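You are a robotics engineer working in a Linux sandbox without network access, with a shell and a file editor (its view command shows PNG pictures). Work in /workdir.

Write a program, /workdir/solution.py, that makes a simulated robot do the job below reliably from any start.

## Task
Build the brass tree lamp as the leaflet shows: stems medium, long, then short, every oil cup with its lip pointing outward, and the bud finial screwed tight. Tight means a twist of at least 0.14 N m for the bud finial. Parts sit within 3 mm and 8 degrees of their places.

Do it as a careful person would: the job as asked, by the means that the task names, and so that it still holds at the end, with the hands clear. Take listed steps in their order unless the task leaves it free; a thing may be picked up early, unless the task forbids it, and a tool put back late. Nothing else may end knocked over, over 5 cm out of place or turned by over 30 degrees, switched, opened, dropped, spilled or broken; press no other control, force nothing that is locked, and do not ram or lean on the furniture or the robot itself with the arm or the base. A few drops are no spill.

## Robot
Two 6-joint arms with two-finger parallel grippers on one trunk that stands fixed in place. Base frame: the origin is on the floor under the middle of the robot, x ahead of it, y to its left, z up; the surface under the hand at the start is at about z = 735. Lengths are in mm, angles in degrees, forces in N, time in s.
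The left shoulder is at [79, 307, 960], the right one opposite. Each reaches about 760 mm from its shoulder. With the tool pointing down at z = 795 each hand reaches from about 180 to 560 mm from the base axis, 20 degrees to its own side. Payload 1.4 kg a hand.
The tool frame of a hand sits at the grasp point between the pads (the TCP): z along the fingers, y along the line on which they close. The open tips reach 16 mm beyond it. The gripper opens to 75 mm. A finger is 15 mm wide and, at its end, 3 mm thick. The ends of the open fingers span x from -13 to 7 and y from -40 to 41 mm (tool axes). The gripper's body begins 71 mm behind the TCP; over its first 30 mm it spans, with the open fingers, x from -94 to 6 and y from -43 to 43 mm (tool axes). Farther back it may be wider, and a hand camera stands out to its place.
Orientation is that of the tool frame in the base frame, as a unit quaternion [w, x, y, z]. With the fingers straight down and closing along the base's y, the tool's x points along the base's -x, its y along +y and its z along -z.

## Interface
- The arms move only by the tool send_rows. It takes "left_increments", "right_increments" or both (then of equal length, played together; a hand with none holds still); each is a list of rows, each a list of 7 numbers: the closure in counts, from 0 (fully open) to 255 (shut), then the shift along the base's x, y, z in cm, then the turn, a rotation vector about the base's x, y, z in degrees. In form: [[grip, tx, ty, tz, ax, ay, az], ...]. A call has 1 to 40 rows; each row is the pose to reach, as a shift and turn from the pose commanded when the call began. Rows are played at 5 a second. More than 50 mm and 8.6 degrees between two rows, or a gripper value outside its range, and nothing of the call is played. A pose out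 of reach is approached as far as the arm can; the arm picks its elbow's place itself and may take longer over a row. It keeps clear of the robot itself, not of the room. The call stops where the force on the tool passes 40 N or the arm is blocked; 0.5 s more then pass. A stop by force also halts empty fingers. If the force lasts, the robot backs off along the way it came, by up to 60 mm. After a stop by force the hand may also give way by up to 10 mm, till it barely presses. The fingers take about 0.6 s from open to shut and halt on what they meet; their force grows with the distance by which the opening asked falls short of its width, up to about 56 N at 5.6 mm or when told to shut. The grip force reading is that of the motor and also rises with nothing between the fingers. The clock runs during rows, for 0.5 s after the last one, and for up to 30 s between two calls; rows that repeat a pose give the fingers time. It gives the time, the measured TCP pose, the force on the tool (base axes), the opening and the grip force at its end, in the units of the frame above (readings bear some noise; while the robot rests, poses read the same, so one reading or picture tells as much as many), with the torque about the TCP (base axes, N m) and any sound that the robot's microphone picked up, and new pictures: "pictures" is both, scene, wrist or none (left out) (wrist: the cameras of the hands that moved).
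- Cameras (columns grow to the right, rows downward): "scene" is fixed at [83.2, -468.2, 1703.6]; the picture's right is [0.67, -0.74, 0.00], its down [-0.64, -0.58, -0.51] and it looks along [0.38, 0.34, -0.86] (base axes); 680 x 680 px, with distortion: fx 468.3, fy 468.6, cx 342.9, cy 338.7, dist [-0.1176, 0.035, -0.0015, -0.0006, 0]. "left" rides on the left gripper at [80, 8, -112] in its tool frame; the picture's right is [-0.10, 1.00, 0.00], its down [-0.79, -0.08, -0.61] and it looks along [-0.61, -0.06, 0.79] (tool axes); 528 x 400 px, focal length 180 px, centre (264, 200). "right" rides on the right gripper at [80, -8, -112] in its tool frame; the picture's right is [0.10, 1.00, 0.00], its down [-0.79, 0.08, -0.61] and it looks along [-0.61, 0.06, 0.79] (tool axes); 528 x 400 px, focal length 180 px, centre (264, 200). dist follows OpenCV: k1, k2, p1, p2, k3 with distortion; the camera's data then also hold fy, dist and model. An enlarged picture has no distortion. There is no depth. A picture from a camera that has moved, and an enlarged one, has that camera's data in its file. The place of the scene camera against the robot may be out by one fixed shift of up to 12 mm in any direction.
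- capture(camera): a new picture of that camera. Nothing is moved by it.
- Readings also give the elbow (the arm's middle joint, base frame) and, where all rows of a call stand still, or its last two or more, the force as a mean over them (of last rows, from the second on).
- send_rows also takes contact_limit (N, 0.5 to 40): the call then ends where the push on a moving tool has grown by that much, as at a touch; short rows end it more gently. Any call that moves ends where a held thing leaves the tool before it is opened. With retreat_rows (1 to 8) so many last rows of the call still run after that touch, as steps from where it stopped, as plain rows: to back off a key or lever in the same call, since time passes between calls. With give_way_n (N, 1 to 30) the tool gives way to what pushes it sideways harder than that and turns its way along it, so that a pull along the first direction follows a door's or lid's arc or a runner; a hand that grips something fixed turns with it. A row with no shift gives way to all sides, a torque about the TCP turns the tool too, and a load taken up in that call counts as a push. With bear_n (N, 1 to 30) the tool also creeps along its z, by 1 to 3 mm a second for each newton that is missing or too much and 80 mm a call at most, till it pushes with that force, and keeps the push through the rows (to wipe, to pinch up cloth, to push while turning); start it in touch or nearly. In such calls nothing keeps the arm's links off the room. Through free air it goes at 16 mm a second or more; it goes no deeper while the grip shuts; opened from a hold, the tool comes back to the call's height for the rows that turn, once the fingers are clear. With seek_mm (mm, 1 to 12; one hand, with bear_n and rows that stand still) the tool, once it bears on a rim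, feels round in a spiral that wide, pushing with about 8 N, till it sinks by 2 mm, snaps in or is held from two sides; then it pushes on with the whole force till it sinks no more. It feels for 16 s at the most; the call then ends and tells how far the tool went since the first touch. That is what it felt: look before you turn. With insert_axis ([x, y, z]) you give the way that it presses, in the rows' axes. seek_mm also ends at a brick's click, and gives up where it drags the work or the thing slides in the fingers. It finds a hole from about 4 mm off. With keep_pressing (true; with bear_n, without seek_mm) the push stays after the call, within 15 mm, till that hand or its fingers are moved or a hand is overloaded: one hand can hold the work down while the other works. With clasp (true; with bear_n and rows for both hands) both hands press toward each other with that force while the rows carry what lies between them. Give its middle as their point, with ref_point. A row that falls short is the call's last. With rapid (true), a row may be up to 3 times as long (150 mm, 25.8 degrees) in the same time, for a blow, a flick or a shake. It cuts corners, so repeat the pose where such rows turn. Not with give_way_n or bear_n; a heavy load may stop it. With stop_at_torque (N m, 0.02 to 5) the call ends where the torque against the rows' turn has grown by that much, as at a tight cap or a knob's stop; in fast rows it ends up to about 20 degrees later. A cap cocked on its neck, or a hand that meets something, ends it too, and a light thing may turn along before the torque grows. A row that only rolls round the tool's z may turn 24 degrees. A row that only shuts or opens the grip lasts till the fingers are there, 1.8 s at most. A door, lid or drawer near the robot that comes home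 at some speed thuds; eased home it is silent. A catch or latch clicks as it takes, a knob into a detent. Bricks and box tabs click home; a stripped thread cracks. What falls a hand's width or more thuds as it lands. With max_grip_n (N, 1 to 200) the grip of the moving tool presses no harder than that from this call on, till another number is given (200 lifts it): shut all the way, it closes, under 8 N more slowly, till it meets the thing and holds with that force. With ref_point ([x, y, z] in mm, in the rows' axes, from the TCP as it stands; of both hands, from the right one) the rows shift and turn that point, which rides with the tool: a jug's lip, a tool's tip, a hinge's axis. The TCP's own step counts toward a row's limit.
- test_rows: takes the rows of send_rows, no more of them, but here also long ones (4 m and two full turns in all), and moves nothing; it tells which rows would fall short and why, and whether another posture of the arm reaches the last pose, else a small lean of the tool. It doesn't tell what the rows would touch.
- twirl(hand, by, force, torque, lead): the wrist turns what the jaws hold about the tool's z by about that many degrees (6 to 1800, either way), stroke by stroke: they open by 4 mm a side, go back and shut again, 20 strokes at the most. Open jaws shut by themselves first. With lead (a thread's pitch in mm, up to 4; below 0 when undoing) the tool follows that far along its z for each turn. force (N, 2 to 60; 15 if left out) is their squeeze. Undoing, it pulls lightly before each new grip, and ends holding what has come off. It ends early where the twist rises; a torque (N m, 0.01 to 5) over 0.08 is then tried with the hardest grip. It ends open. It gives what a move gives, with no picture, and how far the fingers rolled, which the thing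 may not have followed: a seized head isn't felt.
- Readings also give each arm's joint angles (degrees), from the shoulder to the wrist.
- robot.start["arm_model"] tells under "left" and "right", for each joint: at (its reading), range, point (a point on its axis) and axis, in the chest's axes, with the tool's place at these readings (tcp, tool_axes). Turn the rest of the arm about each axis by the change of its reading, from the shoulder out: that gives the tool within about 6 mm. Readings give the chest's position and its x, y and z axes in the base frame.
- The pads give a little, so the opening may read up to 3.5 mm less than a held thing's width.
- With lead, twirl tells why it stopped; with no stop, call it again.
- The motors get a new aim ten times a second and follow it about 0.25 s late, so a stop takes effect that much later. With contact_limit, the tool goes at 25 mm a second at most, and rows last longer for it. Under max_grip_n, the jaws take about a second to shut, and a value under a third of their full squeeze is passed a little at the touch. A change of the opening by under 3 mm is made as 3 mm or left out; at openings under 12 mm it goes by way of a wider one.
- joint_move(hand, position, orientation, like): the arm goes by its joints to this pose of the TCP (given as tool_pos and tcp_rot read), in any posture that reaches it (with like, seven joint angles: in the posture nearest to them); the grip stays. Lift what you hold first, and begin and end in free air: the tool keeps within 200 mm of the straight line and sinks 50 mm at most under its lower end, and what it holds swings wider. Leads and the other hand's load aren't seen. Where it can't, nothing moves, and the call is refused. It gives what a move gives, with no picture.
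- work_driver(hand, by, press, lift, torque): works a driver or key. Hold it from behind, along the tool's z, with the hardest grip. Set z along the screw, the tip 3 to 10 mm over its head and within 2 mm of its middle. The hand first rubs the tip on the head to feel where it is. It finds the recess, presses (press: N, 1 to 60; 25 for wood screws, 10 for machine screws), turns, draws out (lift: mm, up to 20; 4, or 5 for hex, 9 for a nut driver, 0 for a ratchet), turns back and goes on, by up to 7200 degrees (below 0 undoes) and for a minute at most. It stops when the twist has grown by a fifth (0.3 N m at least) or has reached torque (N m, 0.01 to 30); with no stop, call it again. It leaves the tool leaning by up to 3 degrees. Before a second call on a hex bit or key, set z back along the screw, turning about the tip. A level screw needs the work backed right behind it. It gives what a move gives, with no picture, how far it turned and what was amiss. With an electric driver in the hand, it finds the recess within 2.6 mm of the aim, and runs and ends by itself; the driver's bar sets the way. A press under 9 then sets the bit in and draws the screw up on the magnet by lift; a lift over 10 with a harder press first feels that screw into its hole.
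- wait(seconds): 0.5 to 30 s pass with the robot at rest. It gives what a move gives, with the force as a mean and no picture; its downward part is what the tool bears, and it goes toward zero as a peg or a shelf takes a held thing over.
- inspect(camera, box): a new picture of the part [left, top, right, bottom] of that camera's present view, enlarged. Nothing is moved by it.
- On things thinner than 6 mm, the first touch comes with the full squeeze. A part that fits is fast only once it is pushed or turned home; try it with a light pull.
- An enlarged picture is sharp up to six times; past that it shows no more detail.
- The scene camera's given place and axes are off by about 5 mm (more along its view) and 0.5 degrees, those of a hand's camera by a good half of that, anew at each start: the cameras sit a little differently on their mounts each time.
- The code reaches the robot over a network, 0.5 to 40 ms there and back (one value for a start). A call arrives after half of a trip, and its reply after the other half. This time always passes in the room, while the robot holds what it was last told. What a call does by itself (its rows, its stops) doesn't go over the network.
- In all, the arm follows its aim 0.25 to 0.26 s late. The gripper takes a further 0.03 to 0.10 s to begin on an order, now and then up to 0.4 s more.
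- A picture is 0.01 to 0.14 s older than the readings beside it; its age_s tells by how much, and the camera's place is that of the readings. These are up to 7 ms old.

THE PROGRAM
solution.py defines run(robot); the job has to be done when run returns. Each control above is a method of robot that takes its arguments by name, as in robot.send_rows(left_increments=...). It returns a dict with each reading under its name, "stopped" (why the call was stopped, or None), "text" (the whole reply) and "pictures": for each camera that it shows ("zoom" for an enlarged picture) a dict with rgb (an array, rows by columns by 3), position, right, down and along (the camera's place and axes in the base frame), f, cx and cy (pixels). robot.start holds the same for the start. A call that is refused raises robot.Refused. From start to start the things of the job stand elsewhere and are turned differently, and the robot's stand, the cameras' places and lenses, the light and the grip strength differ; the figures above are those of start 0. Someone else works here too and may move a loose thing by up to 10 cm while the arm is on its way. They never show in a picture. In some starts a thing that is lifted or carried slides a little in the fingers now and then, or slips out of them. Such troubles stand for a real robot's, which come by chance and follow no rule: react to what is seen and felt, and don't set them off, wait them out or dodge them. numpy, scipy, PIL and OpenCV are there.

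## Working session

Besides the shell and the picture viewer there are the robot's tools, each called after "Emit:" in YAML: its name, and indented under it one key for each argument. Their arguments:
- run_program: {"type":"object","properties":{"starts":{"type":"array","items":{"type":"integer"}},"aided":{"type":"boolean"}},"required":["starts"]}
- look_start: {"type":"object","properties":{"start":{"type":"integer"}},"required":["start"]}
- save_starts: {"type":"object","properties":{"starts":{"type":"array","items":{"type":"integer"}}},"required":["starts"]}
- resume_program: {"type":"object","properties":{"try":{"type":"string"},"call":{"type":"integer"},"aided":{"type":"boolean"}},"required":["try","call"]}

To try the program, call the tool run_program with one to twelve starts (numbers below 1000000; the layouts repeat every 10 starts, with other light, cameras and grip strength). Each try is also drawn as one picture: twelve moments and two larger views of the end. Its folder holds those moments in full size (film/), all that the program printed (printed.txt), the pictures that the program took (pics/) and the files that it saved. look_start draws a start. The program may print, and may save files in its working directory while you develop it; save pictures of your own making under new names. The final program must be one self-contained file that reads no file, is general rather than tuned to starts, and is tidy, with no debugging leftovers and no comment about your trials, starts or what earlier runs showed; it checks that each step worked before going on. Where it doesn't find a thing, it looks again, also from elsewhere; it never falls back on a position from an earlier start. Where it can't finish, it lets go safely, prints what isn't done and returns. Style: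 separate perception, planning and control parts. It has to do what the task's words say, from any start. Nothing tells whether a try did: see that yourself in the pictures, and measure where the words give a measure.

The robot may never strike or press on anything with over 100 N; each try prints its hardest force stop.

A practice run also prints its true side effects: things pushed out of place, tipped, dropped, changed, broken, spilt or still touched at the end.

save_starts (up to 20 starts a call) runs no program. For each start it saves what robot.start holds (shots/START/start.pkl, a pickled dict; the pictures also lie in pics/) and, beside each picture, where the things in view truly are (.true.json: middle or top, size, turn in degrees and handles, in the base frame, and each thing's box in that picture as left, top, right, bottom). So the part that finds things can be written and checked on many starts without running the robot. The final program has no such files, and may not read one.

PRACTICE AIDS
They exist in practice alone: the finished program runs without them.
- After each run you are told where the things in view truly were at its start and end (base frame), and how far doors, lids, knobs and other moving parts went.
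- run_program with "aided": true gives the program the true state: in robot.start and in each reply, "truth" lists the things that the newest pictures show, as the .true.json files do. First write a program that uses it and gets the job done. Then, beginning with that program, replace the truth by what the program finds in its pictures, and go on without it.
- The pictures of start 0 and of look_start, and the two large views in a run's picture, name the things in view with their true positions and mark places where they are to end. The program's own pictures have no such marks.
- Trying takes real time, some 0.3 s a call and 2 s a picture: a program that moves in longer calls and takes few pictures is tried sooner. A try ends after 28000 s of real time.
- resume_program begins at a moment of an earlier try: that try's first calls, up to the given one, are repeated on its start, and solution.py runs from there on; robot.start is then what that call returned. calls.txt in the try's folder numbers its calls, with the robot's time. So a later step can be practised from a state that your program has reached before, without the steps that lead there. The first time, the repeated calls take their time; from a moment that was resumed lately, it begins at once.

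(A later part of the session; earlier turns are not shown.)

```bash
cd /workdir && wc -l dev/src/* && ls runs | tail
```

```text
   197 dev/src/a_geometry.py
   207 dev/src/b_models.py
   532 dev/src/c_vision.py
   504 dev/src/d_planning.py
   167 dev/src/e_control.py
   298 dev/src/f_job.py
   572 dev/src/g_build.py
    80 dev/src/y_debug.py
  2557 total
018_start33
018_start34
018_start36
018_start38
019_start42
019_start43
019_start45
019_start47
019_start48
019_start49
```

```bash
cd /workdir && cat dev/src/g_build.py
```

```text
class Handling:
    """Takes loose parts and sets them down."""

    def __init__(self, shop):
        self.shop, self.scene = shop, shop.scene

    def sees(self, arm, part, radius):
        """Measures a loose part from where the arm is; tells whether it lies within the radius."""
        picture = self.shop.picture(arm, np.vstack([part.points + way for way in ring(radius, 0, 4)]))
        seen = measured(picture, self.scene.settled(part), radius, resting_spread(part.pose, 1.5), self.shop.brass(part), 180 * (radius > 8))
        log('look', part.kind.name, '%.2f' % seen.match, twist_between(part.pose, seen.pose))  #dbg
        if seen.match > 0.55:
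            part.pose = seen.pose
        return seen.match > 0.55

    def look_in_hand(self, arm):
        """Measures how the held part sits in the fingers."""
        load = arm.load
        picture = self.shop.picture(arm, np.vstack([load.points, load.points - 8 * UP]))
        load.pose = picture.eye.pose @ invert(arm.model.mount) @ arm.in_hand
        seen = measured(picture, load, 10, IN_HAND_SPREAD, self.shop.brass(), 15 * (load.kind is CUP))
        in_hand = arm.model.mount @ invert(picture.eye.pose) @ seen.pose
        log('in hand', load.kind.name, '%.2f' % seen.match, twist_between(arm.in_hand, in_hand), 'width %.1f' % arm.opening)  #dbg
        if seen.match > 0.45:
            arm.in_hand = in_hand

    def above_ground(self, tool, opening):
        """The tool pose, lifted a little if its fingertips would graze the table or a board."""
        tips = np.vstack([apply(tool @ finger, np.vstack(FINGER_SECTIONS[:2])) for finger in finger_poses(opening)])
        return shift(0, 0, np.clip(max(self.scene.support(tip) + 2 - tip[2] for tip in tips), 0, 4)) @ tool

    def take(self, move):
        """Takes a loose part and lifts it."""
        arm, part, shop = move.arm, move.part, self.shop
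        kind, height = part.kind, hover_height(part.pose)
        shop.last_seen = part.middle
        arm.set_opening(move.opening)
        shop.travel(arm, raised(part.pose @ move.grasp, height))
        overview = shop.learn_posture(arm)
        if not self.sees(arm, part, 15):
            shop.lose(part)
            raise Setback(f"the {kind.name} is not where it was")
        shop.mind_strays(overview)
        obstacles = self.scene.obstacles(part)
        if best_placing(arm.model, obstacles, part.pose[None], invert(move.grasp), move.opening, [height]) is None:
            raise Setback(f"the {kind.name} needs another grasp")
        above = shift(0, 0, kind.radius + 8 if not kind.reach else 35)
        arm.slide(above @ part.pose @ move.grasp)
        if not self.sees(arm, part, 5):
            shop.lose(part)
            raise Setback(f"the {kind.name} is not under the hand")
        tool = self.above_ground(part.pose @ move.grasp, move.opening)
        arm.slide(above @ tool)
        if arm.slide(tool, speed=40, contact_limit=14) and norm(arm.tool[:3, 3] - tool[:3, 3]) > 5:
            raise Setback(f"the fingers met something on the way to the {kind.name}")
        in_hand = invert(arm.tool) @ part.pose
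        arm.shut(CARRY_SQUEEZE)
        log('gripped', kind.name, 'width %.1f of %.1f' % (arm.opening, move.width), twist_between(tool, arm.tool))  #dbg
        if abs(arm.opening - move.width) > 5:
            shop.lose(part)
            arm.open(move.opening)
            raise Setback(f"the fingers did not close on the {kind.name}")
        self.scene.loose.remove(part)
        off_centre = apply(in_hand @ move.grasp, GRIP_POINT[None])[0, 1]
        arm.held, arm.in_hand, arm.taken_from = kind, shift(0, -off_centre, 0) @ in_hand, part.pose
        arm.slide(raised(arm.tool, height))
        self.look_in_hand(arm)

    def set_down(self, arm, poses, falls=False):
        """Stands or lays the held part at the handiest of the poses; gives it, unless it falls over there."""
        kind, opening, shop = arm.held, min(arm.opening + 16, MAX_OPENING), self.shop
        pose = best_placing(arm.model, self.scene.obstacles(), poses, arm.in_hand, opening)
        if pose is None:
            raise Setback(f"no way to set the {kind.name} down")
        shop.travel(arm, raised(pose @ invert(arm.in_hand), HOVER_Z))
        shop.mind_strays(shop.learn_posture(arm))
        if any(cdist(stray, apply(pose, kind.points)).min() < 5 for stray in self.scene.strays) or \
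                best_placing(arm.model, self.scene.obstacles(), pose[None], arm.in_hand, opening) is None:
            raise Setback(f"the spot for the {kind.name} is not free")
        for height in (45, 14):
            tool = shift(0, 0, height) @ pose @ invert(arm.in_hand)
            if arm.slide(tool) or norm((arm.tool - tool)[:3, 3]) > 6:
                raise Setback(f"something is in the way of the {kind.name}")
        self.look_in_hand(arm)
        pose = nearest_equal(kind, pose, arm.load.pose)
        arm.slide(shift(0, 0, 8) @ pose @ invert(arm.in_hand), speed=40)
        arm.slide(shift(0, 0, -1) @ pose @ invert(arm.in_hand), speed=20)
        arm.relax()
        show_now(self.shop, arm, 'down')  #dbg
        part = Body.of(kind, pose)
        arm.open(opening)
        arm.slide(raised(arm.tool, HOVER_Z))
        if falls:
            self.shop.last_seen = part.middle
            return None
        self.scene.loose.append(part)
        self.sees(arm, part, 12)
        return part

    def put_down(self, arm):
        """Gets rid of the held part at any free spot, upright if that can be."""
        kind, obstacles = arm.held, self.scene.obstacles()
        spots = list(itertools.islice(free_spots(self.scene, obstacles, kind, [arm], 25), 4))
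        for attitude in (np.eye(4), turn("y", 180.0 * kind.reversible), arm.taken_from) if spots else ():
            poses = np.concatenate([resting_at(kind, turn("z", AROUND) @ attitude, spot) for spot in spots])
            if best_placing(arm.model, obstacles, poses, arm.in_hand, arm.opening + 16) is not None:
                return self.set_down(arm, poses)
        return self.set_down(arm, arm.taken_from[None])

    def fetch(self, parts, goal_costs, early=False):
        """Brings the handiest of the parts toward the builder's hand, by way of stops; tells whether it is there.

        early: the part is only to be brought to a stop.
        """
        name, shop = parts[0].kind.name, self.shop
        for _ in range(4):
            moves = [plan_move(self.scene, part, goal_costs, shop.builder, shop.helper, early) for part in parts]
            move = min(filter(None, moves), key=lambda move: move.cost, default=None)
            if move is None:
                for part in parts:
                    shop.lose(part)
                raise Setback(f"no way to take the {name}")
            log('MOVE', describe(move, move.part))  #dbg
            self.scene.failed_grasps.append(move.part.pose @ move.grasp)
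            self.take(move)
            self.scene.failed_grasps.pop()
            if move.stop is None:
                return True
            parts = [self.set_down(move.arm, move.part.kind.equals(move.stop), move.falls)]
            if early or move.falls:
                return False
        raise Setback(f"the {name} does not come to stand")


class Fitting:
    """Puts the part that the builder holds in its place on the lamp, and checks it there."""

    def __init__(self, shop, handling):
        self.shop, self.scene, self.handling = shop, shop.scene, handling
        self.builder, self.helper = shop.builder, shop.helper
        self.side_view = False
        self.unchecked = None

    def watch(self, target):
        """Brings the helper's camera to look across the builder's line of sight."""
        sight = bearing(target - self.builder.model.camera(self.builder.joints)[:3, 3])
        across = np.clip(wrap(sight + 160, 180) - 70, -110, -30)
        self.side_view = self.shop.view(self.helper, target, across, 50, 260, beside_other=True)

    def sight(self, base, place, part=None):
        """Measures a part, or else the held one, and the base that it goes on, as the builder's camera sees them."""
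        builder, shop = self.builder, self.shop
        points = np.vstack([(part or builder.load).points, ring(30, -35, 8) + (base.pose @ place)[:3, 3]])
        pictures = [shop.picture(builder, points)]
        tool = pictures[0].eye.pose @ invert(builder.model.mount)
        seen = Body.of(base.kind, base.pose, (1.5, 1.5, 4, 3, 3, 2) if base.kind.reach else (0.4, 0.4, 3, 3, 3, 2))
        stems = [stem for stem in self.scene.fitted if base.kind is FOOT and stem.kind.reversible and stem is not part]
        seen.pieces = seen.pieces + [apply(invert(base.pose) @ stem.pose, piece) for stem in stems for piece in stem.pieces]
        clutter = shop.brass(base, part, *stems)
        if part is None:
            load = Body.of(builder.held, tool @ builder.in_hand, IN_HAND_SPREAD)
        else:
            load = Body.of(part.kind, part.pose, (3, 3, 6, 3, 3, 2))
        way = shift(image_shift(pictures[0], seen, 8, clutter + [load]))
        seen.pose, load.pose = way @ seen.pose, way @ load.pose if part else load.pose
        fit(pictures, [load, seen], (12, 8, 5), clutter)
        if part and part.kind.folds:
            load.pose = load.pose @ best_turn(pictures, load, clutter + [seen])
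        if self.side_view:
            pictures.append(shop.picture(self.helper, points, (0.3, 0.3, 0.3, 5, 5, 5)))
            align_side_view(pictures[1], seen, load, pictures[0].eye, clutter)
        fit(pictures, [load, seen], (8, 6, 4, 3, 3), clutter)
        if part is None:
            log('sight %.2f %.2f' % (load.match, seen.match), twist_between(builder.in_hand, invert(tool) @ load.pose))  #dbg
            builder.in_hand = invert(tool) @ load.pose
        return load, seen

    def line_up(self, base, place):
        """Steers the held part to the place by sight; gives the base as it was seen."""
        builder, kind = self.builder, self.builder.held
        for tolerance in (0, 1.0, 1.3, 1.6, 2.0, 2.5):
            load, seen = self.sight(base, place)
            if min(load.match, seen.match) < 0.35:
                raise Setback(f"the {kind.name} and its place are not to be seen")
            goal = seen.pose @ place
            if not kind.folds:
                goal = shift(goal[:3, 3] - load.pose[:3, 3]) @ aligned(load.pose, goal[:3, 2])
            error = twist_between(load.pose, goal)
            log('line up', error, 'base', twist_between(base.pose, seen.pose))  #dbg
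            step = error * (0.6 if tolerance else 1.0)
            step[5] *= not tolerance or abs(error[5]) > 3
            tool = nudge(builder.load.pose, step) @ invert(builder.in_hand)
            builder.shift_aim(twist_between(builder.tool, tool), 15)
            if norm(error[3:5]) < tolerance and norm(error[:3]) < 1.5 * tolerance:
                return seen
        raise Setback(f"the {kind.name} does not line up")

    def insert(self, base, place, depth, slack):
        """Lines the held part up at a place, given in the frame of the base, and lowers it by the depth.

        It may fall short of that by the slack. Gives the base as it was seen.
        """
        builder, goal = self.builder, base.pose @ place
        self.shop.travel(builder, shift(0, 0, 22) @ goal @ invert(builder.in_hand))
        self.handling.look_in_hand(builder)
        builder.slide(shift(0, 0, 6) @ goal @ invert(builder.in_hand), 40)
        self.watch(goal[:3, 3])
        for _ in range(3):
            seen = self.line_up(base, place)
            down = -seen.pose[:3, 2]
            way = depth + (seen.pose @ place - builder.load.pose)[:3, 3] @ down
            went = builder.push(down * (way + 1), 18)
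            log('inserted %.1f of %.1f' % (went, way))  #dbg
            show_now(self.shop, builder, 'entered')  #dbg
            if went > way - slack:
                return seen
            builder.push(-down * (way + 1), 30)
        raise Setback(f"the {builder.held.name} does not go into its place")

    def over_rod(self, kind):
        """The heights through which the hand lowers a part down the rod."""
        top = self.scene.foot.pose[2, 3] + ROD_HEIGHT + kind.grip_height
        return [top + 30, top - 20, top - 70]

    def start_on_rod(self, depth, slack):
        """Brings the held part by the depth over the rod's end; gives the way down the rod."""
        builder, scene, kind = self.builder, self.scene, self.builder.held
        seat = best_placing(builder.model, scene.obstacles(), kind.equals(scene.seat(kind)), builder.in_hand,
                            builder.opening + 16, self.over_rod(kind))
        if seat is None:
            raise Setback(f"the {kind.name} does not sit well in the fingers")
        if seat[2, 2] < 0:
            seat, builder.in_hand = seat @ kind.flip, builder.in_hand @ kind.flip
        place = invert(scene.foot.pose) @ seat
        place[2, 3] = ROD_HEIGHT + HOVER_GAP
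        self.unchecked = scene.foot, Body.of(kind, scene.seat(kind))
        if kind is FINIAL:
            self.unchecked[1].pose = scene.foot.pose @ shift(0, 0, ROD_HEIGHT - depth)
        return -self.insert(scene.foot, place, HOVER_GAP + depth, slack).pose[:3, 2]

    def release(self):
        """Lets the held part go in its place, backs off and checks it."""
        base, part = self.unchecked
        self.builder.relax()
        show_now(self.shop, self.builder, 'seated')  #dbg
        self.builder.open(self.builder.opening + 16)
        self.scene.fitted.append(part)
        self.shop.withdraw(self.builder)
        if not self.check(base, part):
            raise Setback(f"the {part.kind.name} did not stay in its place")

    def thread(self):
        """Slides the held stem or crown down the rod."""
        builder, seat = self.builder, self.scene.seat(self.builder.held)
        down = self.start_on_rod(14, 4.0)
        for short, speed in ((16, 50), (4, 18)):
            builder.push(down * max(builder.load.pose[2, 3] - seat[2, 3] - short, 1), speed)
        self.release()

    def seat_cup(self, crown, socket):
        """Lowers the held cup into the socket; if the crown has crept round, the cup brings it back."""
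        builder, scene, place = self.builder, self.scene, invert(crown.pose) @ socket
        if best_placing(builder.model, scene.obstacles(), socket[None], builder.in_hand, builder.opening + 16,
                        [hover_height(socket)]) is None:
            raise Setback("the cup does not sit well in the fingers")
        self.unchecked = crown, Body.of(CUP, socket)
        depth = SOCKET_RIM - SOCKET_FLOOR + 6
        seen = self.insert(crown, shift(0, 0, depth) @ place, depth, 2.7)
        back = wrap(bearing(scene.seat(crown.kind)[:3, 0]) - bearing(seen.pose[:3, 0]), 360 / crown.kind.folds)
        back = np.clip(back, -20, 20) if abs(back) > 3 else 0.0
        log('crown back', back)  #dbg
        if back:
            builder.swing(seen.pose[:3, 3], back)
        scene.move_crown(crown, (turn("z", back) @ seen.pose)[:3, :3])
        self.unchecked[1].pose = crown.pose @ place
        self.release()

    def sightings(self, base, part, from_here):
        """The poses of a part on the lamp, measured against its base, from one side after the other."""
        builder, place = self.builder, invert(base.pose) @ part.pose
        outward = bearing(part.middle - builder.model.shoulder[:3, 3])
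        for azimuth in [None] * from_here + [0, 45, -45]:
            if azimuth is not None:
                self.side_view = False
                if not self.shop.view(builder, part.middle, outward + azimuth, 35 if part.kind is CUP else 50, 190):
                    continue
            seen, under = self.sight(base, place, part)
            log('CHECK', part.kind.name, '%.2f %.2f' % (seen.match, under.match), twist_between(place, invert(under.pose) @ seen.pose), 'base', twist_between(base.pose, under.pose))  #dbg
            if seen.match > 0.55:
                yield base.pose @ invert(under.pose) @ seen.pose if under.match > 0.5 else seen.pose

    def check(self, base, part, from_here=True):
        """Tells whether a fitted part sits well. One that does not counts as loose or, if unseen, as missing."""
        scene, pose = self.scene, None
        for pose in self.sightings(base, part, from_here):
            if sits_well(part, pose):
                if part.kind.reach:
                    scene.move_crown(part, pose[:3, :3])
                self.unchecked = None
                return True
        scene.fitted.remove(part)
        self.shop.last_seen, self.unchecked = part.middle, None
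        if pose is not None and part.kind is CUP:
            scene.loose.append(Body.of(CUP, pose))
        return False

    def review(self):
        """After a setback at the lamp: finds the foot again, and looks whether the part has dropped into its place."""
        base, part = self.unchecked
        offset = invert(base.pose) @ part.pose
        self.shop.find_foot()
        part.pose = base.pose @ offset
        if part not in self.scene.fitted and part.kind in self.shop.missing():
            self.scene.fitted.append(part)
        if part in self.scene.fitted:
            self.check(base, part, from_here=False)
        self.unchecked = None


class Screwing:
    """Screws the finial down the rod, stroke by stroke."""

    def __init__(self, shop, fitting):
        self.shop, self.scene, self.builder, self.fitting = shop, shop.scene, shop.builder, fitting
        self.aimed_twist = AIMED_TWIST
        self.finial = self.axis = self.midway = None

    def start(self):
        """Rests the held finial on the rod's end and gives it a first turn, so that the thread takes."""
        builder, fitting = self.builder, self.fitting
        fitting.start_on_rod(THREAD_LEAD_IN, 3.0)
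        builder.relax()
        builder.push(-UP, 18)
        fitting.side_view = False
        self.shop.park(self.shop.helper)
        point, aim = builder.load.pose[:3, 3], builder.model.tool(builder.aim)
        forward, _ = turning_range(builder.model, self.scene.obstacles(), aim, point, builder.opening + 16)
        log('first stroke', forward, _)  #dbg
        builder.swing(point, max(forward, -45), 0.5)
        fitting.release()

    def sight(self):
        """The way from where the finial is thought to be to where it is seen, and the gap under it."""
        stem, finial = self.scene.on_rod(SHORT), self.finial
        seen, under = self.fitting.sight(stem, invert(stem.pose) @ finial.pose, finial)
        log('finial seen %.2f %.2f' % (seen.match, under.match), (seen.pose - finial.pose)[:3, 3], 'gap %.1f' % (seen.pose[2, 3] - under.pose[2, 3] - SHORT.height))  #dbg
        if seen.match < 0.4:
            self.fitting.unchecked = self.scene.foot, finial
            raise Setback("the finial is not to be seen on the rod")
        return (seen.pose - finial.pose)[:3, 3], seen.pose[2, 3] - under.pose[2, 3] - SHORT.height

    def approach(self, obstacles):
        """Brings the open hand round the finial, midway between the ends of a stroke."""
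        builder = self.builder
        self.shop.park(self.shop.helper)
        tool = plan_screwing(builder.model, obstacles, self.finial, SCREW_OPENING)
        builder.set_opening(SCREW_OPENING + 10)
        self.shop.travel(builder, shift(clear_way(builder.model, obstacles, tool, SCREW_OPENING)) @ tool)
        builder.slide(tool, 60)
        way, _ = self.sight()
        self.midway, self.axis = shift(way) @ tool, self.finial.pose[:3, 3] + way + FINIAL.grip_height * UP

    def let_go(self, angle):
        """Opens the hand and swings it round the finial, till it stands at that angle from midway."""
        builder = self.builder
        builder.open(SCREW_OPENING)
        builder.swing(self.axis, angle - wrap(bearing(builder.tool[:3, 1]) - bearing(self.midway[:3, 1])))
        builder.slide(turn_about(self.axis, angle) @ self.midway, 30)

    def grip(self, angle):
        self.let_go(angle)
        self.builder.shut(SCREW_SQUEEZE)
        checkpoint(self.assembly, 'stroke')  #dbg
        if abs(self.builder.opening - FINIAL.grip_width) > 4:
            self.fitting.unchecked = self.scene.foot, self.finial
            raise Setback("the fingers did not close on the finial")

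    @property
    def way_left(self):
        return self.finial.pose[2, 3] - self.scene.seat(FINIAL)[2, 3]

    def stroke(self, first, last, **options):
        """Turns the finial from one angle of the hand to another; tells whether a rising twist stopped that.

        The soft arm follows the rod, so the way that the hand takes tells where the rod truly is.
        """
        builder, sink = self.builder, THREAD_PITCH * (first - last) / 360
        self.grip(first)
        start = builder.tool
        stopped = builder.swing(self.axis, last - first, sink + 0.4, **options)
        log('stroke', first, last, stopped and 'STOP', builder.lag, builder.reading('moment'), 'felt', (pivot_of(start, builder.tool, self.axis) - self.axis)[:2], 'left %.1f' % self.way_left, 'w %.1f' % builder.opening)  #dbg
        if stopped and "torque" not in stopped:
            raise Setback(f"the hand stopped in a stroke: {stopped}")
        if not stopped:
            down = shift(0, 0, -min(sink, self.way_left))
            self.finial.pose, self.midway = down @ self.finial.pose, down @ self.midway
            self.axis += min(abs(first - last) / 150, 0.7) * (pivot_of(start, builder.tool, self.axis) - self.axis)
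        return bool(stopped)

    def is_down(self):
        """Whether the finial has been turned far enough to be on the stem, or is seen to be."""
        if self.way_left < 3:
            return True
        self.let_go(0)
        return self.sight()[1] < 3.5

    def pull_tight(self, first, last):
        """Turns on in small steps till the twist is well over what is asked; tells whether it came to that."""
        twists = []
        self.grip(first)
        for _ in range(int(min(first - last, 60) / 3)):
            self.builder.swing(self.axis, -3.0)
            twists.append(self.builder.twist)
            log('  twist', self.builder.lag, self.builder.reading('moment'), 'w %.1f' % self.builder.opening, '%.2f' % twists[-1])  #dbg
            if len(twists) > 5 and np.mean(twists[-3:]) > self.aimed_twist:
                return True
        self.aimed_twist = max(self.aimed_twist - 0.04, LEAST_TWIST)
        return False

    def screw_down(self, obstacles):
        """Makes strokes till the finial is tight. One that binds before it is down has started askew, and is undone."""
        for number in range(MOST_STROKES):
            forward, back = turning_range(self.builder.model, obstacles, self.midway, self.axis, SCREW_OPENING)
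            if back - forward < 30:
                raise Setback("there is no room to turn the finial")
            if not self.stroke(back if number or forward > -30 else 0, forward, stop_at_torque=SEATING_TORQUE):
                continue
            if not self.is_down():
                for _ in range(2):
                    self.stroke(forward, back)
            elif self.pull_tight(back, forward):
                return
        raise Setback("the finial does not come tight")

    def tighten(self):
        self.finial, self.fitting.side_view = self.scene.on_rod(FINIAL), False
        obstacles = self.scene.obstacles(self.finial)
        self.approach(obstacles)
        try:
            self.screw_down(obstacles)
        finally:
            self.let_go(0)
            self.shop.withdraw(self.builder)


class Assembly:
    """Goes through the leaflet's steps, and picks up the thread after each setback."""

    def __init__(self, robot):
        self.shop = Workshop(robot)
        self.scene, self.builder = self.shop.scene, self.shop.builder
        self.handling = Handling(self.shop)
        self.fitting = Fitting(self.shop, self.handling)
        self.screwing = Screwing(self.shop, self.fitting)
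        self.screwing.assembly = self  #dbg
        self.surveyed = self.tight = False

    def look_round(self):
        self.shop.get_bearings()
        self.shop.survey()
        self.surveyed = True

    def loose(self, kind):
        """The loose parts of a kind; missing ones are searched for first."""
        self.shop.search(kind)
        parts = [part for part in self.scene.loose if part.kind is kind]
        if not parts:
            raise Setback(f"no {kind.name} is to be found")
        return parts

    def rod_costs(self, kind):
        scene = self.scene
        return fitting_costs(self.builder.model, scene.obstacles(), kind, scene.seat(kind), self.fitting.over_rod(kind))

    def clear_behind(self):
        """Brings forward the parts to which the growing lamp would bar the way."""
        for kind in STACK[2:]:
            part = self.loose(kind)[0]
            if self.shop.arm_for(part.middle) is self.builder:
                now, later = (picking_costs(self.builder.model, scene.obstacles(part), part)[0].min()
                              for scene in (self.scene, self.scene.finished()))
                log('behind', part.kind.name, now, later)  #dbg
                if later > now + 2:
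                    self.handling.fetch([part], self.rod_costs(kind), early=True)

    def stack(self, kind):
        if kind is LOWER_CROWN:
            self.clear_behind()
        if self.handling.fetch(self.loose(kind), self.rod_costs(kind)):
            (self.screwing.start if kind is FINIAL else self.fitting.thread)()

    def hang_cup(self, crown):
        """Fills the farthest free socket; a cup that sits badly in one is set right first."""
        scene, cups = self.scene, self.loose(CUP)
        free = [socket for socket, cup in zip(sockets_of(crown), scene.cups_on(crown)) if cup is None]
        socket = max(free, key=lambda socket: norm(socket[:3, 3] - self.builder.model.shoulder[:3, 3]))
        for stray, near in itertools.product(cups, free):
            if norm(stray.middle - near[:3, 3]) < 40:
                socket, cups = near, [stray]
                self.fitting.unchecked = crown, Body.of(CUP, socket)
        costs = fitting_costs(self.builder.model, scene.obstacles(cups[0]), CUP, socket, [hover_height(socket)])
        if self.handling.fetch(cups, costs):
            self.fitting.seat_cup(crown, socket)

    def tighten(self):
        self.screwing.tighten()
        self.tight = True

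    def steps_left(self):
        """The steps that are not done, in their order, as (description, action)."""
        if not self.surveyed:
            yield "finding the parts", self.look_round
        for kind in STACK:
            part = self.scene.on_rod(kind)
            if part is None:
                yield f"fitting the {kind.name}", functools.partial(self.stack, kind)
            for _ in range(self.scene.cups_on(part).count(None) if part else kind.folds):
                yield f"setting a cup on the {kind.name}", functools.partial(self.hang_cup, part)
        if not self.tight:
            yield "tightening the finial", self.tighten

    def free_hands(self):
        """Brings both hands, empty, into free air. A part that is on the rod already is let go there."""
        shop, scene = self.shop, self.scene
        for arm in shop.arms:
            if arm.closure == 255 and (not arm.held or scene.round_rod(arm.load)):
                shop.last_seen = arm.tool[:3, 3]
                arm.open(arm.opening + 16)
            if grip_z(arm.tool) < HOVER_Z - 5 and not scene.near_rod(arm.tool[:3, 3]):
                arm.slide(raised(arm.tool, HOVER_Z))
            elif not arm.held and scene.obstacles().clearance(arm.shells(arm.joints[None]))[0] < 10:
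                shop.withdraw(arm)
            if arm.held:
                self.handling.put_down(arm)

    def build(self):
        """Works till the lamp is done, or till many tries in a row bring it no farther."""
        fewest, tries = np.inf, 0
        while steps := list(self.steps_left()):
            fewest, tries = min(fewest, len(steps)), 0 if len(steps) < fewest else tries + 1
            if tries > MOST_TRIES:
                return
            description, action = steps[0]
            checkpoint(self, description)  #dbg
            try:
                if self.surveyed:
                    self.free_hands()
                    self.shop.examine_strays()
                    if tries and tries % 4 == 0 and self.scene.on_rod(FINIAL) is None:
                        self.shop.survey()
                (self.fitting.review if self.fitting.unchecked else action)()
            except (Setback, ValueError) as setback:
                print(f"Setback in {description}: {setback}")
                log('SETBACK', setback, '' if isinstance(setback, Setback) else traceback.format_exc())  #dbg

    def leave(self):
        """Lets go of whatever is held and takes both hands away from the lamp."""
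        for action in (self.free_hands, self.free_hands, *(functools.partial(self.shop.park, arm) for arm in self.shop.arms)):
            try:
                action()
            except (Setback, ValueError) as setback:
                print(f"Setback in taking the hands away: {setback}")


def run(robot):
    robot = Spy(robot)  #dbg
    assembly = Assembly(robot)
    assembly = resumed(robot, assembly)  #dbg
    assembly.build()
    assembly.leave()
    undone = list(dict.fromkeys(description for description, _ in assembly.steps_left()))
    print("Not done: " + "; ".join(undone) if undone else "The lamp is built and the finial is tight.")
```

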